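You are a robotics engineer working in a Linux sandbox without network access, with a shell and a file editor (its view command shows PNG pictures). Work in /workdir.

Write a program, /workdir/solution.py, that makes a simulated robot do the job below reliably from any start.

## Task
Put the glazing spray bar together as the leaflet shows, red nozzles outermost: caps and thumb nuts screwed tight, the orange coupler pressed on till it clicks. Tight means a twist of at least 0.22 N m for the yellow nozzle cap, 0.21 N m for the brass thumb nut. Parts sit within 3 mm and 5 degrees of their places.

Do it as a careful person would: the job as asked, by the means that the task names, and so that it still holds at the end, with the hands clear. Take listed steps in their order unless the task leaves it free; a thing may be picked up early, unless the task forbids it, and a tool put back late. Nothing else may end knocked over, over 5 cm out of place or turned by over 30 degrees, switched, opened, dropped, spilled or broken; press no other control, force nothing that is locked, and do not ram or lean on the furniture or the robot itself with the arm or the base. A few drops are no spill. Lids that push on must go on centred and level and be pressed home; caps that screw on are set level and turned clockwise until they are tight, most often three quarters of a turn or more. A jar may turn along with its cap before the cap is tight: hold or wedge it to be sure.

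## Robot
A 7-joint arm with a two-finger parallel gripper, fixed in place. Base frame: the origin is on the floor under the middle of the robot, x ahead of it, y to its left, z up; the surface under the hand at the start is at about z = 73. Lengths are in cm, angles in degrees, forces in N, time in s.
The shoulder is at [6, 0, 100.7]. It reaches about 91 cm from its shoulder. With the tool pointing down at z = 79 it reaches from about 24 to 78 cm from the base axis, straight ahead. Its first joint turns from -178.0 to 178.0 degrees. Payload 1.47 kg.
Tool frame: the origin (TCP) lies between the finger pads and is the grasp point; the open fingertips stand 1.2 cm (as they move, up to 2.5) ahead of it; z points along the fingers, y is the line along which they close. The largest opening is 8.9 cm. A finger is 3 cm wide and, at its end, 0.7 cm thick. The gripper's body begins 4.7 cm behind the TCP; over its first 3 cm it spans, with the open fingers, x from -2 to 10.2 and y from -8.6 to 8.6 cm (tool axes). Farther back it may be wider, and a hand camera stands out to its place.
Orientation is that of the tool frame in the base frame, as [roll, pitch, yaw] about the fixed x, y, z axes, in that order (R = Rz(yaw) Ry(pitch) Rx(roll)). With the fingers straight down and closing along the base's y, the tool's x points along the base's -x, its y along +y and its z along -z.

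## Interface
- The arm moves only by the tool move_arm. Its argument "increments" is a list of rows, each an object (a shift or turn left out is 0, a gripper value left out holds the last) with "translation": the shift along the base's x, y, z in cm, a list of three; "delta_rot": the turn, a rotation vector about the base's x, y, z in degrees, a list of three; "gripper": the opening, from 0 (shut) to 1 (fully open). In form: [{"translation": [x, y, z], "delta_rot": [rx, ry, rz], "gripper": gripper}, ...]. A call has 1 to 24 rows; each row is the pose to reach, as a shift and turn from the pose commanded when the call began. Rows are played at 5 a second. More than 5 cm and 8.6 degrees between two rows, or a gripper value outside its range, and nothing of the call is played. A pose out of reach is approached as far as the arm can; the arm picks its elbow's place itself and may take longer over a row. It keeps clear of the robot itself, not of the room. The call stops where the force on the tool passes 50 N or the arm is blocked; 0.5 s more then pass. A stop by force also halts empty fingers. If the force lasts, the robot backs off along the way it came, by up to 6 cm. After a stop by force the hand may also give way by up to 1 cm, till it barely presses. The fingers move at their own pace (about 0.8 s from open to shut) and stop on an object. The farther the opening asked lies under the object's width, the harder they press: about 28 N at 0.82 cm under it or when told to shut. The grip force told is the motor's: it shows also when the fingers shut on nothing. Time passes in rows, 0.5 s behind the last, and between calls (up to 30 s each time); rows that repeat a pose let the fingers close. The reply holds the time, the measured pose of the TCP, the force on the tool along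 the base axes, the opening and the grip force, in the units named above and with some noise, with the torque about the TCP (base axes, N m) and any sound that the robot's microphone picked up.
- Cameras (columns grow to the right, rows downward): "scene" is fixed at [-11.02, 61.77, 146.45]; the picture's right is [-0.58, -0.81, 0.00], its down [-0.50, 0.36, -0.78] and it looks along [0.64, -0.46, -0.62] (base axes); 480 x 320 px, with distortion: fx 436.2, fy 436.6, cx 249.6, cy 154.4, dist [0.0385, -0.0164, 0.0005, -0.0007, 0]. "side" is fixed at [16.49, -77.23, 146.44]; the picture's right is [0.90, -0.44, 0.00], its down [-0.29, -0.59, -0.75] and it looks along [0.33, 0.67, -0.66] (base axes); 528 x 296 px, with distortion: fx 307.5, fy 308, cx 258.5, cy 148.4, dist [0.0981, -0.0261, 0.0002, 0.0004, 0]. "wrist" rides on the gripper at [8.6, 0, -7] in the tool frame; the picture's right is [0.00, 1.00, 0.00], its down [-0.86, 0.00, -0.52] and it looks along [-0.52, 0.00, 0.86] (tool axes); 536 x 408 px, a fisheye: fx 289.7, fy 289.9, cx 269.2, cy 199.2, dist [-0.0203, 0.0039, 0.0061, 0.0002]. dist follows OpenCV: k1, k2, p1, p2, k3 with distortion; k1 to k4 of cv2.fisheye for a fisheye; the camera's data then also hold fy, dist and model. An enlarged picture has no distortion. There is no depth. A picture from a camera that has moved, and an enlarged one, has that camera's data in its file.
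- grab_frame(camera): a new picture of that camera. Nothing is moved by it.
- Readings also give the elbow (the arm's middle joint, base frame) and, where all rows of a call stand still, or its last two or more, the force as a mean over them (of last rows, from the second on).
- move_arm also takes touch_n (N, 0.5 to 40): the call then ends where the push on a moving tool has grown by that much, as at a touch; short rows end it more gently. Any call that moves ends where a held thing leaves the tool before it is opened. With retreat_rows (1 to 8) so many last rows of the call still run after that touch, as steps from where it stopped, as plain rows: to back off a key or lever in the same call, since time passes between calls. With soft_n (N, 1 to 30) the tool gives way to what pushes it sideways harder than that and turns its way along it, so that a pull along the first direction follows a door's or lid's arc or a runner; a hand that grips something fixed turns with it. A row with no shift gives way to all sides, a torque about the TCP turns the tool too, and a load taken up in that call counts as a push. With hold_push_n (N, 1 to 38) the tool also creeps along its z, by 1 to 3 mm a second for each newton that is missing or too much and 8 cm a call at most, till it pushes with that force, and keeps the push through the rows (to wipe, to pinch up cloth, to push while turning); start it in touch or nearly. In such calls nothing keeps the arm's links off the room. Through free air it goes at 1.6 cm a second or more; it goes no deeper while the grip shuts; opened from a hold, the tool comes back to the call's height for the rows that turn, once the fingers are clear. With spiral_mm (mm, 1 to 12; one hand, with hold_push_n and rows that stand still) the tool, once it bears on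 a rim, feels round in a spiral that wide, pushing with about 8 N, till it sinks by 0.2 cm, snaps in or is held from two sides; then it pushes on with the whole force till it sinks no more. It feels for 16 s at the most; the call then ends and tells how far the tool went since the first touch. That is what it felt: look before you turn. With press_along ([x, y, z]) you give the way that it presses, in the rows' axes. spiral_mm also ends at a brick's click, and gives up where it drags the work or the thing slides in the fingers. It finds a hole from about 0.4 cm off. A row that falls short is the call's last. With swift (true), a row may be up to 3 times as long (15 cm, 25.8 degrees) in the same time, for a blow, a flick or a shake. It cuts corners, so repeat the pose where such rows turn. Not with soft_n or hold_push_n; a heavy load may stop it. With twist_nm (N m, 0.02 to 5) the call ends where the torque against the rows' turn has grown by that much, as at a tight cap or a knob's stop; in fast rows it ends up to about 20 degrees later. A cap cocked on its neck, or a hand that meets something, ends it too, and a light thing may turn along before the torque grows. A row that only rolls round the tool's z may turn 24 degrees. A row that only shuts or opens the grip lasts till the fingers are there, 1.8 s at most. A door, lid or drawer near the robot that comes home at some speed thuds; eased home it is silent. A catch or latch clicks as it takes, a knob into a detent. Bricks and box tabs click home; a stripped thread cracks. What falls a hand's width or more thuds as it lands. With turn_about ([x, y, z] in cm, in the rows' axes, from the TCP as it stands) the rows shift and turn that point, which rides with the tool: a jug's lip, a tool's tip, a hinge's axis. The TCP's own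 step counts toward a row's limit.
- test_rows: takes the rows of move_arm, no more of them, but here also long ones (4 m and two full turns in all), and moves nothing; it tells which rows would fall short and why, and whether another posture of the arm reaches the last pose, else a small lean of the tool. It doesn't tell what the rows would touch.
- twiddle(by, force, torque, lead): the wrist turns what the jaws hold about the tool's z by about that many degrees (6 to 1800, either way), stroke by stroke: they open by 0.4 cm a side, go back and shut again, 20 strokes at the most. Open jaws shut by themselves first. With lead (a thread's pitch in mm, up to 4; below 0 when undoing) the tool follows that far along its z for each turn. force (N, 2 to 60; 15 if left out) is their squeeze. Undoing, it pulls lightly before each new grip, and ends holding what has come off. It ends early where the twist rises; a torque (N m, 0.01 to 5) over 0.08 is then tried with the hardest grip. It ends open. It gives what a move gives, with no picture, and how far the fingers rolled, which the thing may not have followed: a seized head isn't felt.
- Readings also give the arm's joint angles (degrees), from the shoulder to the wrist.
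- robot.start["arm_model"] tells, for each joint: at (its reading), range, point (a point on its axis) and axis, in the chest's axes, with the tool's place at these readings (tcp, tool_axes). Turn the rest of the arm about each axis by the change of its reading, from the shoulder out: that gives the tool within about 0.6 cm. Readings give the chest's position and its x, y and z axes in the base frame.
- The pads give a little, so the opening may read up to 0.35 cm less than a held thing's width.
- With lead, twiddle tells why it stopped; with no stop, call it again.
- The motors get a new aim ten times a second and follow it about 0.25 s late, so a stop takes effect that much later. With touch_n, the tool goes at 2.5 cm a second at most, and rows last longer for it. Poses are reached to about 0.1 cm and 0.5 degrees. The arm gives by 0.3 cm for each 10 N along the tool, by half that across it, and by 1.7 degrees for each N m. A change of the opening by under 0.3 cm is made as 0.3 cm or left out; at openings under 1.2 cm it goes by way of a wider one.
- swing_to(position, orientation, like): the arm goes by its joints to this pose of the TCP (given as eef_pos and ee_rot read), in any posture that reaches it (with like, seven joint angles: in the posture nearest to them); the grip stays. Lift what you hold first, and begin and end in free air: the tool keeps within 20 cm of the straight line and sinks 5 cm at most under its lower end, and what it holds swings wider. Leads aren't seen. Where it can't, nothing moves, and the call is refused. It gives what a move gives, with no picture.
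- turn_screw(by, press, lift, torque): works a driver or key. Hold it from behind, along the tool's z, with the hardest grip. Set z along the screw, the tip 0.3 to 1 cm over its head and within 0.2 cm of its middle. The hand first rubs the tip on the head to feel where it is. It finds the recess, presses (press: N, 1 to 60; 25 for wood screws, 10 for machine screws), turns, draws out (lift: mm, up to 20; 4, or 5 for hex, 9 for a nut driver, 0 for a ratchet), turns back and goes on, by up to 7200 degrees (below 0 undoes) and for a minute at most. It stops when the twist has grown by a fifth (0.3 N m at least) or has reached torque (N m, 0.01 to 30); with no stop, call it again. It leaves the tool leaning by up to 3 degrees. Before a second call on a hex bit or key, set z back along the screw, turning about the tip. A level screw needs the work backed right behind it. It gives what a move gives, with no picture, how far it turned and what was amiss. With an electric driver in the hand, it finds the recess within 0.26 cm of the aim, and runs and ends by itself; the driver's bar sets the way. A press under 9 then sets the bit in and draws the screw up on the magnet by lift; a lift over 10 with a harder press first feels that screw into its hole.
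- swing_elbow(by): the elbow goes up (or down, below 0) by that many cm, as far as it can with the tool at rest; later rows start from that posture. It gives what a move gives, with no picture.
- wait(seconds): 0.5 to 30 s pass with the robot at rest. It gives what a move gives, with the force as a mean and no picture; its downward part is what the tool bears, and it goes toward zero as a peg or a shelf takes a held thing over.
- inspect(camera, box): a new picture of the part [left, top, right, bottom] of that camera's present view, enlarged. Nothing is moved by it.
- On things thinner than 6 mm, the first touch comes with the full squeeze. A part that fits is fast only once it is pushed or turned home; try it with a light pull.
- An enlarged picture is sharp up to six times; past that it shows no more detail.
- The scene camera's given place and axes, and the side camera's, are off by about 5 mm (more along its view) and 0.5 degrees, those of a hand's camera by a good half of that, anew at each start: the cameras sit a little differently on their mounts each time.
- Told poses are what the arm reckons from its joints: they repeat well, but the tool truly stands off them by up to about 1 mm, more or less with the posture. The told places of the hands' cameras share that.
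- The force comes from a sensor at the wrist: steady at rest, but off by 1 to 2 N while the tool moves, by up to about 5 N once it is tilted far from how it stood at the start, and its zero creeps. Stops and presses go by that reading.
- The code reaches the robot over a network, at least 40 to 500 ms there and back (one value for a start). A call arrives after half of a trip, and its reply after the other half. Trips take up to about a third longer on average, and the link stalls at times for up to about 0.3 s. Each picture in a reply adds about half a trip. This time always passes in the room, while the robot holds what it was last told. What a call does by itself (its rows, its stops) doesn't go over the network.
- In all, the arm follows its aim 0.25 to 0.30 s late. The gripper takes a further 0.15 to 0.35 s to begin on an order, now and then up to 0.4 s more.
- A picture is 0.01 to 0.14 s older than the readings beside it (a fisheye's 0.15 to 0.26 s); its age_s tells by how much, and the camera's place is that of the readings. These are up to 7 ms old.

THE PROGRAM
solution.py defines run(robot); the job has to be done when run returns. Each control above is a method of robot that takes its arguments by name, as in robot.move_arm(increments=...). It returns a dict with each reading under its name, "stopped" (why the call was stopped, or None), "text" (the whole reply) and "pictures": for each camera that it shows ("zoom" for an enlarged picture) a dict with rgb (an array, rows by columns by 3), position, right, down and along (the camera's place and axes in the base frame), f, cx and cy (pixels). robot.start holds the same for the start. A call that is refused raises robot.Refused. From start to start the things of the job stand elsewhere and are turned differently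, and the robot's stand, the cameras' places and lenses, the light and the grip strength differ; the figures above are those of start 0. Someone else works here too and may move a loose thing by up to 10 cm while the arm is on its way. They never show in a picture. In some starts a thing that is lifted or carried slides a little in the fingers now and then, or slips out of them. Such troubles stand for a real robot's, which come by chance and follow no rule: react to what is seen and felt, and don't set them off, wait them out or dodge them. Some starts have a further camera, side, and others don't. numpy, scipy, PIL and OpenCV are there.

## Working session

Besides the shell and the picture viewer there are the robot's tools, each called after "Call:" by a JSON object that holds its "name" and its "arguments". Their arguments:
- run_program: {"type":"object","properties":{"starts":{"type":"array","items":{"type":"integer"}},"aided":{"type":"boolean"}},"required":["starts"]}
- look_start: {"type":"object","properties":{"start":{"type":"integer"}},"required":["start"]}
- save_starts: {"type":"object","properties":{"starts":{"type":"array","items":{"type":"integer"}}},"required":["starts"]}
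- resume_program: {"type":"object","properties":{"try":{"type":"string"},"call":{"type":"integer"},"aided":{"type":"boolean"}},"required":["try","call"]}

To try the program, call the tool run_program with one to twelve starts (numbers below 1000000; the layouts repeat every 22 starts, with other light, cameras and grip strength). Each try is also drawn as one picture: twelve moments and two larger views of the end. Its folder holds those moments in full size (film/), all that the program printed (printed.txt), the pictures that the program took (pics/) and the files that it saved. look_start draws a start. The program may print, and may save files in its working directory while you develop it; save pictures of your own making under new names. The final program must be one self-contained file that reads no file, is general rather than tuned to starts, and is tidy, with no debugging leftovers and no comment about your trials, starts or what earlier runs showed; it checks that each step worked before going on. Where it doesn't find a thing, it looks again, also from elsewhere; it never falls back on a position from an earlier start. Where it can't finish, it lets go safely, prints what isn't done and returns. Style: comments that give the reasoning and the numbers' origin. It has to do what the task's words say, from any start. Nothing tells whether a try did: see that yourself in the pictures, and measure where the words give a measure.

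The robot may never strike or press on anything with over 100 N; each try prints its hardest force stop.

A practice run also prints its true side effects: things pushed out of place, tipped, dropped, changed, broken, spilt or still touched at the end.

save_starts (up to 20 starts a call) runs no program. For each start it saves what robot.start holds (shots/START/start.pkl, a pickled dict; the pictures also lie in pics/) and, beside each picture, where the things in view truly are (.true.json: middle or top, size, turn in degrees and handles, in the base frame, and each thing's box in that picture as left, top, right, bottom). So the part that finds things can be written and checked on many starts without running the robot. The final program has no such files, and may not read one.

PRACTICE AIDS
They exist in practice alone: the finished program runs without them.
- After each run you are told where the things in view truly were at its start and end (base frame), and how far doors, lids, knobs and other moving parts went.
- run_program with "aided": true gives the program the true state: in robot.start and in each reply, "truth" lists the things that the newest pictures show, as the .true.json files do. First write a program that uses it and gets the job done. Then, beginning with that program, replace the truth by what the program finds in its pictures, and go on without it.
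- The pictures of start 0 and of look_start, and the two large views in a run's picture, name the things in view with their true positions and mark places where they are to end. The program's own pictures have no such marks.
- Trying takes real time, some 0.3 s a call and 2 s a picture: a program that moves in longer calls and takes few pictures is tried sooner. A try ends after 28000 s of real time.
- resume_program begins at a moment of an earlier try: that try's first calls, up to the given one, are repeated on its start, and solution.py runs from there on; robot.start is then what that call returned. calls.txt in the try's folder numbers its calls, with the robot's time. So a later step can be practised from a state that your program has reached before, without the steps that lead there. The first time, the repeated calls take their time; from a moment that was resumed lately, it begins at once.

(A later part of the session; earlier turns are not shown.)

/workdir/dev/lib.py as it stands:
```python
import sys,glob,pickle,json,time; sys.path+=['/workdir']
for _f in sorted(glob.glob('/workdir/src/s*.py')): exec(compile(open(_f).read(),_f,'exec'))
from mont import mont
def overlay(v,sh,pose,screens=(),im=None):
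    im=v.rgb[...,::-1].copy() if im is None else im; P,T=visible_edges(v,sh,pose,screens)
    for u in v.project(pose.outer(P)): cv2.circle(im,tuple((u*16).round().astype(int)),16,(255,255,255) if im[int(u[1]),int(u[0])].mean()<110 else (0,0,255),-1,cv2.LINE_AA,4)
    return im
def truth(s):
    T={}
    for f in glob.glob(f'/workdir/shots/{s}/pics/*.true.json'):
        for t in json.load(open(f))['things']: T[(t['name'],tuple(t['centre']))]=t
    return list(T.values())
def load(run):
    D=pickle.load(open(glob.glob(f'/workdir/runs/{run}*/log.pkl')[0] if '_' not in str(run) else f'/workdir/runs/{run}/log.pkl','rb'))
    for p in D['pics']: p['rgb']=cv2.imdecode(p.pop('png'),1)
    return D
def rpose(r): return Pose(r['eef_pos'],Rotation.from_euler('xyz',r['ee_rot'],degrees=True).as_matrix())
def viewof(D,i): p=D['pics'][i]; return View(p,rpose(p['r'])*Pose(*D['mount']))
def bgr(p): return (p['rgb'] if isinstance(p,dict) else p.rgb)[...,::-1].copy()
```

Call:
{"name": "run_program", "arguments": {"starts": [0,1,5,6,8,10]}}

```text
start 0: the program ran to its end; ended at 5118 s after 3018 calls; force stops 0; side effects: none; picture: runs/022_start0/film.png
truly, at the start (base frame, cm): steel spray bar middle [57.9, -0.5, 76.8], turned -91.0 degrees; blue strainer middle [70.3, 36.4, 74.3], turned 7.0 degrees; red nozzle middle [71.6, 17.5, 74.0], turned -19.0 degrees; blue strainer middle [57.4, 19.9, 74.3], turned -125.0 degrees; green nozzle middle [38.3, 16.5, 74.2], turned 154.0 degrees; blue strainer middle [55.3, 52.4, 74.3], turned 43.0 degrees; green nozzle middle [46.9, -1.6, 74.2], turned 128.0 degrees; blue strainer middle [69.4, 9.6, 74.3], turned -125.0 degrees; red nozzle middle [64.9, 48.3, 74.0], turned -91.0 degrees; white filter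 middle [45.3, -10.6, 74.7], turned 99.0 degrees; filter cover middle [47.8, -24.8, 74.7], turned -84.0 degrees; yellow nozzle cap middle [45.8, 38.4, 74.4], turned -18.0 degrees; yellow nozzle cap middle [46.2, 7.3, 74.4], turned 161.0 degrees; yellow nozzle cap middle [47.1, 27.2, 74.4], turned 74.0 degrees; yellow nozzle cap middle [82.4, 18.1, 74.4], turned 37.0 degrees; brass thumb nut middle [58.8, -48.5, 73.9], turned -142.0 degrees
truly, at the end (base frame, cm): steel spray bar middle [57.9, -0.5, 76.8], turned -91.0 degrees; blue strainer middle [58.1, 6.8, 79.5], turned -138.0 degrees; red nozzle middle [57.9, -6.2, 81.3], turned -39.0 degrees; blue strainer middle [57.9, -6.3, 79.5], turned 61.0 degrees; green nozzle middle [58.0, 0.2, 81.5], turned 127.0 degrees; blue strainer middle [58.0, 0.2, 79.5], turned -156.0 degrees; green nozzle middle [58.1, 6.8, 81.5], turned -114.0 degrees; blue strainer middle [58.2, 13.2, 79.5], turned 124.0 degrees; red nozzle middle [58.2, 13.2, 81.3], turned -66.0 degrees; white filter middle [54.1, -8.7, 74.7], turned -72.0 degrees; filter cover middle [57.8, -14.7, 80.9], turned -91.0 degrees; yellow nozzle cap middle [58.0, 6.8, 80.2], turned 13.0 degrees; yellow nozzle cap middle [57.9, 0.3, 80.2], turned -147.0 degrees; yellow nozzle cap middle [17.7, 15.0, 6.3], turned 55.0 degrees; yellow nozzle cap middle [57.8, -6.2, 80.2], turned 67.0 degrees; brass thumb nut middle [51.6, -14.7, 80.5], turned 64.0 degrees
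GAVE UP white filter
GAVE UP yellow cap
The spray bar is put together.

start 1: the program ran to its end; ended at 3116 s after 1844 calls; force stops 0; side effects: none; picture: runs/022_start1/film.png
truly, at the start (base frame, cm): steel spray bar middle [42.3, -1.7, 76.8], turned 94.0 degrees; blue strainer middle [59.1, 51.2, 74.3], turned 105.0 degrees; red nozzle middle [65.0, 21.6, 74.0], turned -139.0 degrees; blue strainer middle [51.0, 50.6, 74.3], turned 149.0 degrees; green nozzle middle [31.4, 39.7, 74.2], turned 60.0 degrees; blue strainer middle [34.4, 49.1, 74.3], turned 19.0 degrees; green nozzle middle [51.4, 27.1, 74.2], turned 152.0 degrees; blue strainer middle [36.2, 26.9, 74.3], turned 165.0 degrees; red nozzle middle [63.9, 25.4, 74.0], turned 101.0 degrees; white filter middle [68.8, -36.8, 74.7], turned 128.0 degrees; filter cover middle [50.6, -29.6, 74.7], turned 5.0 degrees; yellow nozzle cap middle [52.4, 58.1, 74.4], turned 10.0 degrees; yellow nozzle cap middle [41.8, 35.5, 74.4], turned 139.0 degrees; yellow nozzle cap middle [37.0, 19.5, 74.4], turned -93.0 degrees; yellow nozzle cap middle [57.1, 7.7, 74.4], turned 83.0 degrees; brass thumb nut middle [38.1, -25.8, 73.9], turned 109.0 degrees
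truly, at the end (base frame, cm): steel spray bar middle [42.3, -1.7, 76.8], turned 94.0 degrees; blue strainer middle [43.4, -15.5, 79.5], turned 132.0 degrees; red nozzle middle [43.4, -15.4, 81.3], turned 164.0 degrees; blue strainer middle [41.9, 4.0, 79.5], turned 4.0 degrees; green nozzle middle [42.9, -9.0, 81.5], turned -12.0 degrees; blue strainer middle [42.9, -9.0, 79.5], turned -55.0 degrees; green nozzle middle [42.3, -2.4, 81.5], turned -80.0 degrees; blue strainer middle [42.3, -2.4, 79.5], turned -30.0 degrees; red nozzle middle [41.9, 4.1, 81.3], turned 84.0 degrees; white filter middle [41.2, 12.5, 78.9], turned 18.0 degrees; filter cover middle [51.4, -1.3, 75.0], turned 127.0 degrees; yellow nozzle cap middle [41.8, 4.0, 80.2], turned 31.0 degrees; yellow nozzle cap middle [43.3, -15.4, 80.2], turned -9.0 degrees; yellow nozzle cap middle [42.8, -9.0, 80.2], turned 14.0 degrees; yellow nozzle cap middle [42.3, -2.5, 80.2], turned -98.0 degrees; brass thumb nut middle [38.1, -25.8, 73.9], turned 109.0 degrees
GAVE UP cover
Not done: cover, brass nut, brass nut, orange coupler.

start 5: the program ran to its end; ended at 3721 s after 2361 calls; force stops 0; side effects: spray cap on the floor; picture: runs/022_start5/film.png
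truly, at the start (base frame, cm): steel spray bar middle [49.0, -4.3, 76.8], turned -90.0 degrees; blue strainer middle [36.6, 8.1, 74.3], turned -62.0 degrees; red nozzle middle [36.6, -0.7, 74.0], turned -118.0 degrees; blue strainer middle [30.4, 31.9, 74.3], turned 160.0 degrees; green nozzle middle [55.9, 15.4, 74.2], turned -127.0 degrees; blue strainer middle [64.7, 27.8, 74.3], turned 89.0 degrees; green nozzle middle [34.7, 17.4, 74.2], turned -117.0 degrees; blue strainer middle [58.6, 32.7, 74.3], turned 144.0 degrees; red nozzle middle [37.4, 43.7, 74.0], turned 129.0 degrees; white filter middle [28.7, -29.5, 74.7], turned 137.0 degrees; filter cover middle [51.0, -45.4, 74.7], turned 143.0 degrees; yellow nozzle cap middle [27.6, 23.7, 74.4], turned -101.0 degrees; yellow nozzle cap middle [35.2, 34.7, 74.4], turned 83.0 degrees; yellow nozzle cap middle [37.2, 24.3, 74.4], turned 92.0 degrees; yellow nozzle cap middle [30.6, -0.3, 74.4], turned 55.0 degrees; brass thumb nut middle [45.6, -33.3, 73.9], turned -11.0 degrees
truly, at the end (base frame, cm): steel spray bar middle [49.0, -4.3, 76.8], turned -90.0 degrees; blue strainer middle [49.0, 2.9, 79.5], turned -73.0 degrees; red nozzle middle [49.0, 9.5, 81.3], turned -70.0 degrees; blue strainer middle [49.1, 9.5, 79.5], turned 127.0 degrees; green nozzle middle [49.0, -3.6, 81.5], turned 97.0 degrees; blue strainer middle [49.0, -3.6, 79.5], turned 68.0 degrees; green nozzle middle [49.1, 3.0, 81.5], turned -146.0 degrees; blue strainer middle [49.0, -10.0, 79.5], turned 115.0 degrees; red nozzle middle [49.1, -10.0, 81.3], turned 61.0 degrees; white filter middle [49.0, -18.5, 78.9], turned -63.0 degrees; filter cover middle [47.4, -31.8, 75.7], turned 61.0 degrees; yellow nozzle cap middle [49.0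, 3.0, 80.2], turned -11.0 degrees; yellow nozzle cap middle [49.0, -10.0, 80.2], turned -146.0 degrees; yellow nozzle cap middle [49.0, -3.5, 80.2], turned 128.0 degrees; yellow nozzle cap middle [-42.6, 64.6, 1.7], turned 7.0 degrees; brass thumb nut middle [45.5, -33.8, 73.9], turned -12.0 degrees
GAVE UP yellow cap
GAVE UP cover
Not done: cover, brass nut, brass nut, orange coupler.

start 6: the program ran to its end; ended at 4599 s after 2446 calls; force stops 0; side effects: none; picture: runs/022_start6/film.png
truly, at the start (base frame, cm): steel spray bar middle [54.6, -2.1, 76.8], turned -92.0 degrees; blue strainer middle [53.0, 48.0, 74.3], turned 179.0 degrees; red nozzle middle [31.5, 38.5, 74.0], turned -123.0 degrees; blue strainer middle [42.2, 28.3, 74.3], turned 173.0 degrees; green nozzle middle [36.6, 35.3, 74.2], turned 12.0 degrees; blue strainer middle [66.0, 42.3, 74.3], turned -72.0 degrees; green nozzle middle [62.4, 20.5, 74.2], turned 55.0 degrees; blue strainer middle [69.8, 35.7, 74.3], turned -13.0 degrees; red nozzle middle [59.3, 38.1, 75.8], turned -171.0 degrees; white filter middle [57.4, -39.2, 74.7], turned -65.0 degrees; filter cover middle [73.3, -26.4, 74.7], turned -152.0 degrees; yellow nozzle cap middle [46.5, 38.7, 74.4], turned 113.0 degrees; yellow nozzle cap middle [47.6, 48.4, 74.4], turned -57.0 degrees; yellow nozzle cap middle [34.1, -2.3, 74.4], turned -53.0 degrees; yellow nozzle cap middle [35.6, 6.6, 74.4], turned 115.0 degrees; brass thumb nut middle [38.1, -11.1, 73.9], turned 91.0 degrees
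truly, at the end (base frame, cm): steel spray bar middle [54.6, -2.1, 76.8], turned -92.0 degrees; blue strainer middle [54.4, -7.8, 79.5], turned -38.0 degrees; red nozzle middle [54.4, -7.8, 81.3], turned 170.0 degrees; blue strainer middle [55.0, 5.2, 79.5], turned 119.0 degrees; green nozzle middle [54.6, -1.3, 81.5], turned -37.0 degrees; blue strainer middle [41.1, 16.2, 73.9], turned 106.0 degrees; green nozzle middle [55.0, 5.2, 81.5], turned -152.0 degrees; blue strainer middle [54.6, -1.3, 79.5], turned -31.0 degrees; red nozzle middle [71.8, 14.7, 73.9], turned -6.0 degrees; white filter middle [54.2, -16.3, 78.9], turned 97.0 degrees; filter cover middle [62.3, -25.0, 74.6], turned -93.0 degrees; yellow nozzle cap middle [32.6, 12.0, 74.7], turned -165.0 degrees; yellow nozzle cap middle [54.4, -7.8, 80.2], turned 110.0 degrees; yellow nozzle cap middle [54.7, -1.3, 80.2], turned 52.0 degrees; yellow nozzle cap middle [54.9, 5.2, 80.2], turned 167.0 degrees; brass thumb nut middle [38.1, -11.1, 73.9], turned 91.0 degrees
GAVE UP blue strainer
GAVE UP cover
Not done: cover, brass nut, brass nut, orange coupler.

start 8: the program ran to its end; ended at 2914 s after 1886 calls; force stops 0; side effects: none; picture: runs/022_start8/film.png
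truly, at the start (base frame, cm): steel spray bar middle [50.4, 5.4, 76.8], turned -6.0 degrees; blue strainer middle [55.5, 17.8, 74.3], turned -60.0 degrees; red nozzle middle [59.2, 56.3, 74.0], turned 84.0 degrees; blue strainer middle [73.6, 36.4, 74.3], turned 101.0 degrees; green nozzle middle [36.6, 22.9, 74.2], turned -141.0 degrees; blue strainer middle [35.4, 34.0, 74.3], turned -128.0 degrees; green nozzle middle [39.4, 57.3, 74.2], turned 34.0 degrees; blue strainer middle [43.4, 35.7, 74.3], turned -7.0 degrees; red nozzle middle [33.5, 58.7, 74.0], turned -35.0 degrees; white filter middle [55.0, -22.5, 74.7], turned -73.0 degrees; filter cover middle [52.8, -11.2, 74.7], turned -69.0 degrees; yellow nozzle cap middle [43.5, 50.3, 74.4], turned 42.0 degrees; yellow nozzle cap middle [67.9, 33.3, 74.4], turned 32.0 degrees; yellow nozzle cap middle [60.3, 27.4, 74.4], turned -162.0 degrees; yellow nozzle cap middle [64.7, 18.5, 74.4], turned 127.0 degrees; brass thumb nut middle [58.8, -35.3, 73.9], turned -130.0 degrees
truly, at the end (base frame, cm): steel spray bar middle [50.4, 5.4, 76.8], turned -6.0 degrees; blue strainer middle [49.6, 5.4, 79.5], turned -69.0 degrees; red nozzle middle [56.1, 4.9, 81.3], turned -11.0 degrees; blue strainer middle [56.1, 4.9, 79.5], turned -157.0 degrees; green nozzle middle [43.2, 6.1, 81.5], turned -169.0 degrees; blue strainer middle [36.6, 6.8, 79.5], turned -121.0 degrees; green nozzle middle [49.6, 5.4, 81.5], turned 41.0 degrees; blue strainer middle [43.2, 6.1, 79.5], turned 167.0 degrees; red nozzle middle [36.7, 6.8, 81.3], turned 96.0 degrees; white filter middle [64.6, 4.0, 78.9], turned 113.0 degrees; filter cover middle [63.7, 0.5, 82.3], turned -140.0 degrees; yellow nozzle cap middle [49.6, 5.5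, 80.2], turned -168.0 degrees; yellow nozzle cap middle [56.1, 4.8, 80.2], turned 32.0 degrees; yellow nozzle cap middle [36.7, 6.8, 80.2], turned 130.0 degrees; yellow nozzle cap middle [43.1, 6.1, 80.2], turned 106.0 degrees; brass thumb nut middle [58.8, -35.3, 73.9], turned -130.0 degrees
GAVE UP cover
Not done: cover, brass nut, brass nut, orange coupler.

start 10: the program ran to its end; ended at 3614 s after 2151 calls; force stops 0; side effects: none; picture: runs/022_start10/film.png
truly, at the start (base frame, cm): steel spray bar middle [42.1, -34.0, 76.8], turned -135.0 degrees; blue strainer middle [48.1, 2.8, 74.3], turned -23.0 degrees; red nozzle middle [45.5, -14.5, 74.0], turned 75.0 degrees; blue strainer middle [80.5, -20.9, 74.3], turned 150.0 degrees; green nozzle middle [68.4, -25.7, 74.2], turned 97.0 degrees; blue strainer middle [53.1, -12.7, 74.3], turned -96.0 degrees; green nozzle middle [69.6, 11.0, 74.2], turned 93.0 degrees; blue strainer middle [38.6, -23.1, 74.3], turned 161.0 degrees; red nozzle middle [65.8, 3.5, 74.0], turned -120.0 degrees; white filter middle [30.5, -30.0, 74.7], turned 116.0 degrees; filter cover middle [10.7, -69.0, 74.7], turned 38.0 degrees; yellow nozzle cap middle [50.3, -5.3, 74.4], turned -98.0 degrees; yellow nozzle cap middle [59.8, -1.4, 74.4], turned -138.0 degrees; yellow nozzle cap middle [58.6, 5.5, 74.4], turned -179.0 degrees; yellow nozzle cap middle [55.5, -37.1, 74.4], turned -121.0 degrees; brass thumb nut middle [16.3, -45.8, 73.9], turned 18.0 degrees
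truly, at the end (base frame, cm): steel spray bar middle [42.1, -34.0, 76.8], turned -134.0 degrees; blue strainer middle [42.7, -33.5, 79.5], turned 128.0 degrees; red nozzle middle [51.8, -24.2, 81.3], turned 65.0 degrees; blue strainer middle [38.1, -38.1, 79.5], turned 34.0 degrees; green nozzle middle [42.7, -33.5, 81.5], turned 76.0 degrees; blue strainer middle [47.3, -28.8, 79.5], turned 111.0 degrees; green nozzle middle [47.3, -28.9, 81.5], turned -1.0 degrees; red nozzle middle [38.1, -38.2, 81.3], turned -176.0 degrees; white filter middle [32.1, -44.2, 78.9], turned -156.0 degrees; filter cover middle [32.2, -44.1, 80.9], turned -134.0 degrees; yellow nozzle cap middle [47.2, -28.8, 80.2], turned 32.0 degrees; yellow nozzle cap middle [42.7, -33.4, 80.2], turned 146.0 degrees; yellow nozzle cap middle [51.8, -24.1, 80.2], turned -167.0 degrees; yellow nozzle cap middle [38.1, -38.1, 80.2], turned 64.0 degrees; brass thumb nut middle [27.8, -39.9, 80.5], turned -134.0 degrees; brass thumb nut middle [36.5, -48.4, 80.5], turned -27.0 degrees
The spray bar is put together.
```

```bash
cd /workdir; cat dev/hooks.py dev/spy.py dev/full.py dev/pics.py; for s in 0; do grep -nE "TESTDROP|SETBACK|DRAG|GAVE" runs/022_start$s/log.txt | cut -c1-170; done
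```

```text
def hook(owner,name,show):
    f=getattr(owner,name) if not isinstance(owner,dict) else owner[name]
    def g(*a,**k):
        old=TAG[0]
        if name in('look_at','look_at_held','aim','look_at_seat','calibrate','measure_bar','sweep'): TAG[0]=name
        t=time.process_time()
        try: r=f(*a,**k)
        finally: TAG[0]=old
        show(a,r,time.process_time()-t); return r
    if isinstance(owner,dict): owner[name]=g
    else: setattr(owner,name,g)
def note(**k): PICS[-1].update({a:(b.p,b.R) if isinstance(b,Pose) else b for a,b in k.items()})
SHAPES={k.shape:k.name for k in(FILTER,STRAINER,RED,GREEN,CAP,COVER,NUT,COUPLER)}; SHAPES.update({COVER.mark:'cover',HOUSING:'housing',PORT:'port',STUD:'stud'})
G=globals()
hook(G,'fit',lambda a,r,t:(say(' fit',TAG[0] or '-',SHAPES[a[1]],'d',r[0].p-a[2].p,'tilt',round(r[0].tilt,1),'m',r[1],'pic',len(PICS)-1),r[1]>PICS[-1].get('merit',0) and note(shape=SHAPES[a[1]],guess=a[2],pose=r[0],merit=r[1])))
hook(G,'examine',lambda a,r,t:(say(' examine',a[1].kind.name,a[1].pose,'->',r[1].name,r[2],'m',r[0],'pic',len(PICS)-1,f'{t:.1f}s'),note(shape=r[1].name,kind0=a[1].kind.name,guess=a[1].pose,pose=r[2],merit=r[0],examined=a[1].examined)))
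def held_(a,r,t):
    arm=a[0].arm; say(' held',r,arm.hold.p,'axis',arm.hold.axis,'m',round(max(REF[-5:]),2),'pic',len(PICS)-1); note(shape=arm.held.kind.name,pose=arm.pose*arm.hold,merit=max(REF[-5:]))
REF=[]; hook(G,'refine',lambda a,r,t:REF.append(r[1]))
hook(Job,'look_at_held',held_)
hook(Job,'grab',lambda a,r,t:say(' grabbed',a[1].kind.name,'hold',a[0].arm.hold.p,'tool',a[2].pose,'after',a[2].lean_after,'drop',a[2].drop,'w',a[0].arm.opening))
hook(Job,'sink',lambda a,r,t:say(' sink short',r,'side',((a[0].arm.pose*a[0].arm.hold).p-(a[2]*a[0].arm.hold).p)[:2],'F',a[0].arm.force))
hook(Job,'screw',lambda a,r,t:(say(' screwed',round(r),round(sum(x for x in TURN if x<0)),'Tz',a[0].arm.torque[2]),TURN.clear()))
hook(Job,'press',lambda a,r,t:say(' pressed',r))
TURN=[]; hook(Job,'stroke',lambda a,r,t:TURN.append(r))
hook(Job,'check',lambda a,r,t:say('CHECK',a[1].kind.name,a[1].done,'m',PICS[-1].get('merit'),r and a[0].room.bar.inner(r.p)-a[1].home.p,r and r.tilt))
hook(Job,'calibrate',lambda a,r,t:say('mount',a[0].arm.mount.p,'z',a[0].room.z))
hook(Job,'read_sweep',lambda a,r,t:say('SURVEY bar',a[0].room.bar,'tray',a[0].room.tray,'leaflet',a[0].room.leaflet,len(a[0].room.loose),' '.join(f'{p.kind.colour[:3]}({p.pose.p[0]:.0f},{p.pose.p[1]:.0f})' for p in a[0].room.loose)))
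hook(Job,'measure_bar',lambda a,r,t:say('bar',a[0].room.bar))
hook(Planner,'put_down',lambda a,r,t:say(' put_down',r,f'{t:.1f}s'))
_si=Setback.__init__
def _init(s,*a): Exception.__init__(s,*a); say('SETBACK' if type(s) is Setback else ' noway',*a)
Setback.__init__=_init
def finish(job):
    r=job.room; P=lambda p:p and (p.p,p.R)
    dump(mount=P(job.arm.mount),tone=r.tone,table=P(r.table),half=r.table_half,bar=P(r.bar),tray=P(r.tray),leaflet=P(r.leaflet),shoulder=r.shoulder)
hook(Job,'drag',lambda a,r,t:say(' DRAGGED',a[1].kind.name,a[2].pose,'to',a[0].room.bar.inner(a[1].middle)))
hook(Job,'choose_grasp',lambda a,r,t:a[1].examined and say(' choose',a[1].kind.name,a[0].room.bar.inner(a[1].middle),round(a[1].pose.tilt),r and f'tilt {r.pose.tilt:.0f} yaw {r.pose.yaw:.0f} w {r.width:.1f} o {r.opening:.1f} after {r.lean_after if r.lean_after is None else round(r.lean_after)} m {r.merit:.2f}',f'{t:.1f}s'))
_print=print
def print(*a,**k):
    if 'file' in k or not str(a[0]).startswith('Setback'): _print(*a,**k)
import pickle,time
LOG=open('log.txt','w'); PICS=[]; TAG=['']
def say(*a):
    print(*[np.round(x,2).tolist() if isinstance(x,np.ndarray) else round(float(x),3) if isinstance(x,(float,np.floating)) else (f'[{x.p[0]:.2f} {x.p[1]:.2f} {x.p[2]:.2f} t{x.tilt:.1f} y{x.yaw:.0f}]' if isinstance(x,Pose) else x) for x in a],file=LOG,flush=True)
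class Spy:
    def __init__(s,robot): s.r=robot; s.start=robot.start; s.Refused=robot.Refused; s.n=0; s.last=robot.start
    def fix(s):
        if 'wrist' not in s.start.get('pictures',{}): s.start=dict(s.start,pictures=s.r.grab_frame(camera='wrist')['pictures'])
        return s
    def __getattr__(s,name):
        def f(**k):
            try: r=getattr(s.r,name)(**k)
            except s.Refused as e: say('   REFUSED',name,str(e)[:200]); raise
            s.n+=1
            if name in('inspect','grab_frame'):
                for p in r['pictures'].values(): PICS.append(dict(p,tag=TAG[0],call=s.n,r={k:v for k,v in s.last.items() if k in('eef_pos','ee_rot','grip_width','joint angles')}))
                say(f'   #{s.n} pic {len(PICS)-1}'); return r
            s.last=r
            if name!='wait': say(f'   #{s.n} {name}',{a:b for a,b in k.items() if a not in('increments','position','orientation','like','turn_about')} or '',r['eef_pos'],'w',r['grip_width'],'gf',r['grip_force'],'F',r['force'],'Tz',r['wrist_torque'][2],*(['STOP',r['stopped']] if r['stopped'] else []),*[l for l in r['text'].split('\n') if any(w in l for w in('sound','heard','click','thud','crack'))])
            return r
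        return f
def dump(**k):
    for p in PICS:
        if 'rgb' in p: p['png']=cv2.imencode('.png',p.pop('rgb'))[1]
    pickle.dump(dict(k,pics=PICS),open('log.pkl','wb'))
_run=run; JOBS=[]; hook(Job,'__init__',lambda a,r,t:JOBS.append(a[0]))
def run(robot):
    try: _run(Spy(robot))
    finally: finish(JOBS[0])
exec(open('/workdir/dev/lib.py').read())
KN={k.name:k.shape for k in(FILTER,STRAINER,RED,GREEN,CAP,COVER,NUT,COUPLER)}; KN.update(housing=HOUSING,port=PORT,stud=STUD)
ims=[]; C={}
for a in sys.argv[3:]:
    run,i=a.split(':'); run=run.replace('/','_start'); D=C.get(run) or C.setdefault(run,load(run)); i=int(i); v=viewof(D,i); p=D['pics'][i]
    im=overlay(v,KN[p['shape']],Pose(*p['pose'])) if 'pose' in p else bgr(v)
    cv2.putText(im,a,(5,25),0,0.8,(0,255,255),2); ims.append(im)
mont(ims,'tmp/m.png',int(sys.argv[1]),float(sys.argv[2]))
76:TESTDROP white filter [1.53, 5.52, 13.57]
78:SETBACK test drop
133:SETBACK the white filter isn't where it was
187:SETBACK the white filter isn't where it was
278:SETBACK the white filter isn't where it was
333:SETBACK the white filter isn't where it was
387:SETBACK the white filter isn't where it was
442:SETBACK the white filter isn't where it was
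532:SETBACK the white filter isn't where it was
584:SETBACK the white filter isn't where it was
637:SETBACK the white filter isn't where it was
690:SETBACK the white filter isn't where it was
780:SETBACK the white filter isn't where it was
836:SETBACK the white filter isn't where it was
837:GAVE UP white filter
877:TESTDROP blue strainer [12.84, -5.52, 12.86]
879:SETBACK test drop
983:TESTDROP blue strainer [37.85, 6.01, 16.19]
985:SETBACK test drop
1263:TESTDROP red nozzle [30.53, 8.81, 13.92]
1265:SETBACK test drop
1377:TESTDROP green nozzle [17.66, 6.38, 16.3]
1379:SETBACK test drop
1569:TESTDROP red nozzle [20.72, 3.48, 14.62]
1571:SETBACK test drop
1732:SETBACK the yellow cap slipped out of the fingers
1774:TESTDROP yellow cap [13.37, 3.89, 14.46]
1776:SETBACK test drop
2090:TESTDROP yellow cap [35.17, 4.59, 14.93]
2092:SETBACK test drop
2142:SETBACK no yellow cap was found that could be picked up
2193:SETBACK no yellow cap was found that could be picked up
2244:SETBACK no yellow cap was found that could be picked up
2295:SETBACK no yellow cap was found that could be picked up
2345:SETBACK no yellow cap was found that could be picked up
2396:SETBACK no yellow cap was found that could be picked up
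2447:SETBACK no yellow cap was found that could be picked up
2498:SETBACK no yellow cap was found that could be picked up
2549:SETBACK no yellow cap was found that could be picked up
2600:SETBACK no yellow cap was found that could be picked up
2651:SETBACK no yellow cap was found that could be picked up
2702:SETBACK no yellow cap was found that could be picked up
2703:GAVE UP yellow cap
2744:TESTDROP cover [-6.47, 5.49, 14.44]
2746:SETBACK test drop
2859:TESTDROP brass nut [-3.31, -3.9, 16.74]
2861:SETBACK test drop
3159:TESTDROP orange coupler [-7.21, 3.4, 12.16]
3161:SETBACK test drop
```

```bash
cd /workdir && sed -n 76,280p runs/022_start0/log.txt | grep -v '^   #' | cut -c1-200 | head -60; for s in 1 5 6 8 10; do echo == $s; grep -nE "TESTDROP|SETBACK|DRAG|GAVE" runs/022_start$s/log.txt | grep -v "test drop" | cut -d: -f2- | cut -c1-120 | uniq -c; done
```

```text
TESTDROP white filter [1.53, 5.52, 13.57]
SETBACK test drop
SURVEY bar [57.67 -14.78 72.98 t0.0 y89] tray [60.95 32.70 72.98 t0.0 y90] leaflet [77.75 -9.30 72.98 t0.0 y4] 23 gre(48,-25) yel(82,18) blu(55,52) blu(70,36) blu(69,10) blu(57,20) ora(50,-49) ora(50,
 fit measure_bar housing d [-0.0, 0.03, 0.03] tilt 0.1 m 0.9 pic 29
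 fit measure_bar port d [-0.05, 0.05, -0.03] tilt 0.1 m 0.876 pic 30
bar [57.67 -14.78 72.98 t0.0 y89]
 fit - white filter d [-0.27, -0.21, -0.03] tilt 0.6 m 0.189 pic 31
 fit - white filter d [-0.17, -0.47, 0.05] tilt 0.3 m 0.176 pic 31
 fit - white filter d [-0.18, -0.54, 0.08] tilt 0.6 m 0.181 pic 31
 fit - white filter d [0.19, 0.13, 0.03] tilt 0.6 m 0.217 pic 32
 fit - white filter d [0.26, 0.26, -0.05] tilt 0.9 m 0.211 pic 32
 fit - white filter d [0.52, 0.1, 0.02] tilt 0.5 m 0.184 pic 32
 fit - white filter d [-0.18, -0.21, -0.03] tilt 0.5 m 0.194 pic 33
 fit - white filter d [-0.16, -0.45, -0.02] tilt 0.4 m 0.165 pic 33
 fit - white filter d [-0.16, -0.53, -0.01] tilt 0.7 m 0.187 pic 33
CHECK white filter False m 0.194 None None
 examine white filter [53.95 -8.60 72.98 t0.0 y0] -> white filter [55.75 -8.66 74.52 t93.9 y-3] m 0.272 pic 34 0.6s
 examine white filter [53.95 -8.60 72.98 t0.0 y0] -> white filter [55.71 -8.66 74.46 t93.4 y-3] m 0.263 pic 35 0.5s
 examine white filter [53.95 -8.60 72.98 t0.0 y0] -> white filter [53.68 -8.77 72.93 t3.3 y0] m 0.247 pic 36 0.5s
SETBACK the white filter isn't where it was
SURVEY bar [57.67 -14.78 72.98 t0.0 y89] tray [60.95 32.70 72.98 t0.0 y90] leaflet [77.75 -9.65 72.98 t0.0 y6] 18 gre(48,-25) blu(57,20) blu(71,36) blu(70,10) yel(82,18) blu(55,52) ora(50,-48) yel(46,
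 fit measure_bar housing d [0.02, 0.03, 0.02] tilt 0.1 m 0.953 pic 45
 fit measure_bar port d [-0.05, 0.05, -0.05] tilt 0.1 m 0.907 pic 46
bar [57.67 -14.78 72.98 t0.0 y89]
 fit - white filter d [0.06, -0.12, -0.03] tilt 0.4 m 0.24 pic 47
 fit - white filter d [0.24, -0.27, -0.08] tilt 0.4 m 0.202 pic 47
 fit - white filter d [0.12, -0.52, -0.01] tilt 0.7 m 0.199 pic 47
 fit - white filter d [0.19, 0.12, 0.07] tilt 0.1 m 0.22 pic 48
 fit - white filter d [0.25, 0.27, -0.05] tilt 0.7 m 0.19 pic 48
 fit - white filter d [0.5, 0.04, -0.03] tilt 0.2 m 0.185 pic 48
 fit - white filter d [-0.22, -0.21, -0.01] tilt 0.5 m 0.184 pic 49
 fit - white filter d [-0.16, -0.46, 0.03] tilt 0.4 m 0.182 pic 49
 fit - white filter d [-0.18, -0.51, 0.0] tilt 0.7 m 0.195 pic 49
CHECK white filter False m 0.195 None None
 examine white filter [34.00 21.85 72.98 t0.0 y0] -> white filter [30.98 22.29 74.43 t92.2 y180] m 0.275 pic 50 0.5s
 examine white filter [34.00 21.85 72.98 t0.0 y0] -> white filter [34.71 20.77 73.03 t1.1 y-0] m 0.037 pic 51 0.5s
 examine white filter [34.00 21.85 72.98 t0.0 y0] -> white filter [31.12 21.01 74.55 t98.4 y180] m 0.07 pic 52 0.6s
SETBACK the white filter isn't where it was
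SURVEY bar [57.67 -14.78 72.98 t0.0 y89] tray [60.95 32.70 72.98 t0.0 y90] leaflet [77.75 -9.30 72.98 t0.0 y4] 17 gre(48,-25) yel(82,18) blu(57,20) blu(55,53) blu(70,10) blu(71,36) ora(50,-48) yel(47,
 fit measure_bar housing d [-0.02, 0.0, -0.01] tilt 0.1 m 0.912 pic 61
 fit measure_bar port d [-0.03, -0.0, -0.02] tilt 0.2 m 0.89 pic 62
bar [57.67 -14.78 72.98 t0.0 y89]
 examine white filter [59.37 -14.80 79.08 t0.0 y0] -> white filter [59.17 -15.12 79.01 t0.3 y0] m 0.368 pic 63 0.6s
 examine white filter [55.97 -14.75 79.08 t0.0 y0] -> white filter [57.66 -13.86 80.00 t88.0 y-103] m 0.335 pic 64 0.5s
 examine white filter [62.77 -14.86 79.08 t0.0 y0] -> white filter [61.52 -15.05 76.30 t178.6 y180] m 0.278 pic 65 0.8s
 examine white filter [52.57 -14.69 79.08 t0.0 y0] -> white filter [53.85 -12.98 80.29 t86.2 y-105] m 0.432 pic 66 0.8s
 examine white filter [59.32 -18.20 72.98 t0.0 y0] -> white filter [60.84 -19.47 74.44 t91.7 y-103] m 0.175 pic 67 0.5s
 examine white filter [55.92 -18.15 72.98 t0.0 y0] -> white filter [56.41 -18.71 74.46 t88.8 y120] m 0.213 pic 68 0.6s
 examine white filter [62.71 -18.26 72.98 t0.0 y0] -> white filter [62.24 -19.38 74.47 t90.0 y155] m 0.147 pic 69 0.5s
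 examine white filter [52.52 -18.09 72.98 t0.0 y0] -> white filter [55.37 -19.42 74.44 t88.3 y118] m 0.136 pic 70 0.5s
 examine white filter [59.43 -11.40 77.48 t0.0 y0] -> white filter [58.94 -9.56 79.25 t90.0 y178] m 0.339 pic 71 0.5s
 examine white filter [56.03 -11.35 77.48 t0.0 y0] -> white filter [54.93 -9.95 74.44 t91.5 y102] m 0.313 pic 72 0.6s
 examine white filter [62.83 -11.46 72.98 t0.0 y0] -> white filter [62.41 -11.55 74.58 t89.3 y-91] m 0.267 pic 73 0.5s
 examine white filter [52.63 -11.29 72.98 t0.0 y0] -> white filter [52.39 -11.79 74.61 t88.7 y-1] m 0.257 pic 74 0.6s
 fit - white filter d [0.09, 0.4, 0.01] tilt 0.5 m 0.171 pic 75
 fit - white filter d [-0.1, -0.17, 0.0] tilt 0.5 m 0.198 pic 75
 fit - white filter d [0.06, -0.4, 0.02] tilt 0.8 m 0.129 pic 75
 fit - white filter d [0.15, 0.15, 0.01] tilt 0.1 m 0.209 pic 76
 fit - white filter d [0.27, 0.24, -0.04] tilt 0.5 m 0.186 pic 76
 fit - white filter d [0.48, 0.06, -0.09] tilt 0.4 m 0.182 pic 76
== 1
      1 TESTDROP white filter [5.72, 0.1, 15.54]
      1 TESTDROP blue strainer [6.24, -0.26, 15.26]
      1 TESTDROP blue strainer [11.16, -0.72, 15.73]
      1 TESTDROP blue strainer [22.85, -0.09, 16.19]
      1 TESTDROP red nozzle [6.1, 5.17, 14.17]
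      1 TESTDROP green nozzle [8.37, 4.67, 15.27]
      1 SETBACK the green nozzle is stuck
      1  DRAGGED green nozzle [46.20 3.05 77.44 t180.0 y165] to [7.82, 5.87, 0.88]
      1 TESTDROP yellow cap [4.71, -2.8, 13.92]
      1 TESTDROP yellow cap [-1.05, 0.9, 16.09]
      1 TESTDROP cover [14.34, 1.52, 13.82]
      1 SETBACK no cover was found that could be picked up
      1 SETBACK the cover isn't where it was
      2 SETBACK no cover was found that could be picked up
      1 SETBACK the cover isn't where it was
      2 SETBACK no cover was found that could be picked up
      1 SETBACK the cover isn't where it was
      2 SETBACK no cover was found that could be picked up
      1 SETBACK the cover isn't where it was
      1 SETBACK no cover was found that could be picked up
      1 GAVE UP cover
== 5
      1 SETBACK the white filter slipped out of the fingers
      1 SETBACK the fingers met something on their way to the white filter
      1  DRAGGED white filter [41.35 -22.22 78.60 t180.0 y75] to [-2.14, 10.3, 1.66]
      1  DRAGGED white filter [38.86 -21.57 78.53 t180.0 y75] to [0.94, 10.12, 1.56]
      1  DRAGGED white filter [36.67 -17.05 78.35 t180.0 y75] to [2.66, 9.39, 1.38]
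      1  DRAGGED white filter [38.53 -17.87 78.37 t180.0 y15] to [4.5, 8.85, 1.4]
      1 TESTDROP green nozzle [25.22, -4.44, 12.11]
      1 TESTDROP red nozzle [27.95, 0.71, 14.57]
      1 TESTDROP yellow cap [14.23, 11.7, 14.42]
      1 TESTDROP yellow cap [42.09, 21.32, 8.08]
      1 SETBACK the yellow cap slipped out of the fingers
      1 TESTDROP yellow cap [31.46, 3.46, 13.81]
      3 SETBACK no yellow cap was found that could be picked up
      1 SETBACK the yellow cap isn't where it was
      1 SETBACK no yellow cap was found that could be picked up
      2 SETBACK the yellow cap isn't where it was
      2 SETBACK no yellow cap was found that could be picked up
      1 SETBACK the yellow cap isn't where it was
      2 SETBACK no yellow cap was found that could be picked up
      1 GAVE UP yellow cap
      1 TESTDROP cover [-4.0, 0.06, 15.7]
     12 SETBACK the cover isn't where it was
      1 GAVE UP cover
== 6
      1 TESTDROP white filter [-13.08, -2.65, 15.8]
      1 TESTDROP blue strainer [8.13, 1.45, 14.51]
      1 TESTDROP blue strainer [32.29, 7.02, 14.36]
     13 SETBACK no blue strainer was found that could be picked up
      1 GAVE UP blue strainer
      1 TESTDROP red nozzle [24.85, -2.0, 16.54]
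      1 TESTDROP green nozzle [15.69, -1.33, 16.03]
      1 SETBACK no green nozzle was found that could be picked up
      1  DRAGGED green nozzle [68.39 -12.26 77.34 t180.0 y-150] to [2.8, -14.02, 0.79]
      1 SETBACK the green nozzle isn't where it was
      2 SETBACK no green nozzle was found that could be picked up
      1 TESTDROP green nozzle [10.03, -2.52, 13.19]
      1 TESTDROP yellow cap [20.63, 3.07, 13.51]
      1 TESTDROP yellow cap [27.34, 3.68, 16.6]
      1 SETBACK the yellow cap slipped out of the fingers
      1 TESTDROP cover [-2.13, -0.81, 16.13]
      1 SETBACK no cover was found that could be picked up
      2 SETBACK the cover isn't where it was
      1 SETBACK no cover was found that could be picked up
      2 SETBACK the cover isn't where it was
      1 SETBACK no cover was found that could be picked up
      2 SETBACK the cover isn't where it was
      1 SETBACK no cover was found that could be picked up
      2 SETBACK the cover isn't where it was
      1 GAVE UP cover
== 8
      1 TESTDROP white filter [2.99, 15.34, 15.72]
      1 TESTDROP blue strainer [24.08, -7.6, 13.93]
      1 TESTDROP blue strainer [27.91, -0.07, 16.01]
      1 TESTDROP red nozzle [9.56, -0.54, 13.43]
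      1 TESTDROP green nozzle [22.83, -23.15, 16.43]
      1 TESTDROP red nozzle [25.21, -8.11, 14.6]
      1 TESTDROP yellow cap [9.0, 0.2, 14.04]
      1 SETBACK the yellow cap didn't go in
      1 TESTDROP yellow cap [15.61, -2.1, 13.68]
      1 TESTDROP yellow cap [28.01, -3.62, 12.75]
      1 TESTDROP cover [0.64, 3.79, 13.01]
     12 SETBACK no cover was found that could be picked up
      1 GAVE UP cover
== 10
      1 TESTDROP white filter [6.56, 5.48, 15.28]
      2 SETBACK the white filter isn't where it was
      1 SETBACK the fingers missed the white filter
      1 SETBACK the white filter isn't where it was
      1  DRAGGED white filter [40.23 -29.08 78.47 t180.0 y120] to [13.89, 6.59, 1.53]
      1 TESTDROP blue strainer [22.2, 1.73, 14.8]
      1 TESTDROP blue strainer [25.99, 1.41, 16.74]
      1 TESTDROP green nozzle [22.53, 1.59, 16.53]
      1 TESTDROP green nozzle [20.94, -0.11, 12.78]
      1 SETBACK the green nozzle's seat isn't as expected
      1 TESTDROP yellow cap [25.54, 2.59, 12.85]
      1 TESTDROP yellow cap [30.23, 8.09, 16.72]
      1 TESTDROP cover [-13.23, -2.37, 13.86]
      1 TESTDROP brass nut [-3.26, -0.55, 12.86]
      1 TESTDROP brass nut [-3.97, 4.48, 13.54]
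      1 TESTDROP orange coupler [-1.01, 3.23, 15.71]
```

```bash
cd /workdir && python3 dev/pics.py 3 0.7 022/0:34 022/0:35 022/0:36; grep -n "examine cover" runs/022_start{1,5,6,8}/log.txt | cut -c1-175 | awk -F: '{c[$1]++; if(c[$1]<=5) print}'; grep -h "slipped" runs/01[5-8]*/log.txt runs/01[5-8]*/printed.txt runs/019*/log.txt runs/02[0-2]*/log.txt 2>/dev/null | grep SETBACK| sort | uniq -c
```

```text
runs/022_start1/log.txt:1486: examine cover [50.21 -29.12 73.04 t0.0 y3] -> cover [50.42 -29.61 73.09 t0.3 y4] m 0.858 pic 257 0.1s
runs/022_start1/log.txt:1586: examine cover [51.17 -1.13 73.04 t0.0 y147] -> cover [50.19 -1.35 72.99 t1.0 y148] m 0.255 pic 284 0.1s
runs/022_start1/log.txt:1589: examine cover [51.17 -1.13 73.04 t0.0 y147] -> cover [50.53 -1.43 73.07 t1.1 y148] m 0.225 pic 285 0.1s
runs/022_start1/log.txt:1592: examine cover [51.17 -1.13 73.04 t0.0 y147] -> cover [51.75 -1.02 73.16 t1.6 y148] m 0.174 pic 286 0.1s
runs/022_start1/log.txt:1722: examine cover [51.17 -1.13 73.04 t0.0 y147] -> cover [51.34 -0.89 72.93 t3.9 y147] m 0.33 pic 326 0.1s
runs/022_start5/log.txt:1892: examine cover [50.65 -45.50 73.02 t0.0 y144] -> cover [51.00 -45.43 72.94 t0.3 y143] m 0.846 pic 413 0.1s
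runs/022_start5/log.txt:1950: examine cover [47.15 -32.20 73.02 t0.0 y56] -> cover [47.29 -31.53 73.08 t1.2 y55] m 0.335 pic 427 0.1s
runs/022_start5/log.txt:1953: examine cover [47.15 -32.20 73.02 t0.0 y56] -> cover [47.14 -32.21 73.11 t2.1 y56] m 0.334 pic 428 0.1s
runs/022_start5/log.txt:1956: examine cover [47.15 -32.20 73.02 t0.0 y56] -> cover [47.29 -31.86 73.09 t3.5 y56] m 0.372 pic 429 0.1s
runs/022_start5/log.txt:2004: examine cover [46.80 -32.20 73.02 t0.0 y56] -> cover [47.72 -31.51 72.94 t2.9 y55] m 0.291 pic 443 0.1s
runs/022_start6/log.txt:1947: examine cover [72.95 -26.25 73.03 t0.0 y28] -> cover [73.29 -26.37 72.96 t0.4 y28] m 0.861 pic 434 0.1s
runs/022_start6/log.txt:1966: examine cover [61.10 -28.47 73.01 t0.4 y17] -> cover [61.08 -28.48 72.96 t0.4 y17] m 0.856 pic 436 0.1s
runs/022_start6/log.txt:2066: examine cover [62.80 -25.55 73.03 t0.0 y100] -> cover [61.70 -26.03 73.03 t1.2 y100] m 0.298 pic 463 0.1s
runs/022_start6/log.txt:2069: examine cover [62.80 -25.55 73.03 t0.0 y100] -> cover [62.34 -26.23 73.08 t0.4 y100] m 0.253 pic 464 0.1s
runs/022_start6/log.txt:2072: examine cover [62.80 -25.55 73.03 t0.0 y100] -> cover [62.87 -25.52 72.95 t2.3 y99] m 0.31 pic 465 0.1s
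runs/022_start8/log.txt:1577: examine cover [52.65 -11.50 73.11 t0.0 y112] -> cover [52.84 -11.22 73.06 t0.3 y111] m 0.839 pic 274 0.1s
      2 SETBACK the blue strainer slipped out of the fingers
      2 SETBACK the brass nut slipped out of the fingers
      2 SETBACK the orange coupler slipped out of the fingers
      2 SETBACK the red nozzle slipped out of the fingers
      1 SETBACK the white filter slipped out of the fingers
      5 SETBACK the yellow cap slipped out of the fingers
```

View /workdir/tmp/m.png

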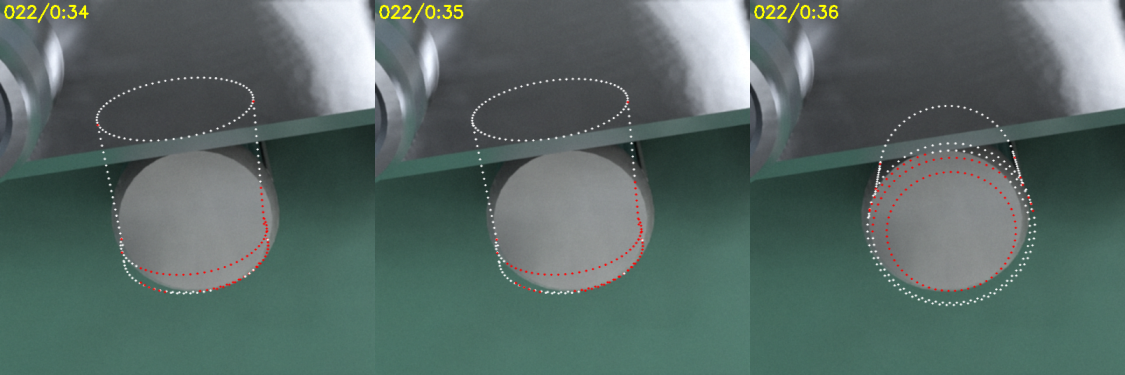

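```bash
cd /workdir && python3 dev/pics.py 4 0.55 022/1:284 022/1:285 022/5:427 022/5:428 022/6:463 022/6:464 022/8:277 022/8:292; sed -n '/TESTDROP cover/,$p' runs/022_start8/log.txt | grep -v '^   #' | cut -c1-200 | head -22;  sed -n '/TESTDROP blue strainer .32/,$p' runs/022_start6/log.txt | grep -v '^   #' | cut -c1-200 | head -16
```

```text
TESTDROP cover [0.64, 3.79, 13.01]
SETBACK test drop
SURVEY bar [64.61 3.95 73.11 t0.0 y174] tray [55.80 43.10 73.11 t0.0 y90] leaflet [74.35 5.65 73.11 t0.0 y-0] 8 ora(35,-21) yel(69,-23) yel(59,-35) gre(65,-3) red(60,5) gre(52,5) gre(98,26) ora(35,6)
 fit measure_bar housing d [-0.02, -0.02, 0.07] tilt 0.1 m 0.689 pic 283
 fit measure_bar yellow cap d [-0.08, -0.06, -0.09] tilt 0.2 m 0.766 pic 284
bar [64.61 3.95 73.11 t0.0 y174]
 fit - cover d [0.22, -0.14, -0.02] tilt 1.8 m 0.319 pic 285
 fit - cover d [0.16, -0.06, -0.09] tilt 0.8 m 0.271 pic 285
 fit - cover d [0.15, 0.31, -0.06] tilt 0.5 m 0.23 pic 285
 fit - cover d [0.09, 0.23, -0.04] tilt 0.9 m 0.417 pic 286
 fit - cover d [0.1, 0.23, -0.1] tilt 1.0 m 0.361 pic 286
 fit - cover d [0.15, 0.02, 0.05] tilt 0.7 m 0.247 pic 286
 fit - cover d [-0.1, -0.15, -0.12] tilt 0.8 m 0.266 pic 287
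 fit - cover d [-0.03, -0.37, -0.06] tilt 1.2 m 0.262 pic 287
 fit - cover d [0.02, -0.52, 0.0] tilt 0.7 m 0.219 pic 287
CHECK cover False m 0.266 None None
SETBACK no cover was found that could be picked up
SURVEY bar [64.61 3.95 73.11 t0.0 y174] tray [56.15 43.10 73.11 t0.0 y90] leaflet [74.35 5.65 73.11 t0.0 y-0] 7 gre(102,-12) ora(35,-21) yel(69,-23) yel(59,-36) gre(29,-2) gre(69,-2) red(34,7)
 fit measure_bar housing d [-0.02, -0.02, 0.04] tilt 0.1 m 0.632 pic 296
 fit measure_bar yellow cap d [0.01, -0.09, -0.07] tilt 0.4 m 0.754 pic 297
bar [64.61 3.95 73.11 t0.0 y174]
 fit - cover d [-0.08, 0.12, -0.06] tilt 0.8 m 0.293 pic 298
TESTDROP blue strainer [32.29, 7.02, 14.36]
SETBACK test drop
SURVEY bar [54.10 -16.29 73.03 t0.0 y88] tray [56.85 31.15 73.03 t0.0 y93] leaflet [71.20 11.20 73.03 t0.0 y-12] 16 gre(73,-26) yel(48,49) ora(44,-27) blu(42,33) gre(62,20) yel(47,38) red(59,38) yel(3
 fit measure_bar housing d [0.01, 0.0, 0.03] tilt 0.1 m 0.821 pic 90
 fit measure_bar port d [-0.0, 0.11, -0.09] tilt 0.1 m 0.807 pic 91
bar [54.10 -16.29 73.03 t0.0 y88]
 fit - blue strainer d [-0.12, -0.19, -0.05] tilt 1.1 m 0.294 pic 92
 fit - blue strainer d [-0.27, -0.29, -0.06] tilt 0.6 m 0.235 pic 92
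 fit - blue strainer d [-0.22, -0.15, -0.03] tilt 0.9 m 0.199 pic 92
 fit - blue strainer d [0.11, 0.35, -0.12] tilt 1.5 m 0.295 pic 93
 fit - blue strainer d [0.18, 0.37, -0.0] tilt 0.4 m 0.234 pic 93
 fit - blue strainer d [0.3, 0.29, -0.08] tilt 0.5 m 0.19 pic 93
 fit - blue strainer d [0.24, -0.27, 0.08] tilt 0.8 m 0.405 pic 94
 fit - blue strainer d [0.27, -0.27, -0.11] tilt 0.2 m 0.253 pic 94
 fit - blue strainer d [0.22, -0.38, -0.04] tilt 0.2 m 0.208 pic 94
CHECK blue strainer False m 0.405 None None
```

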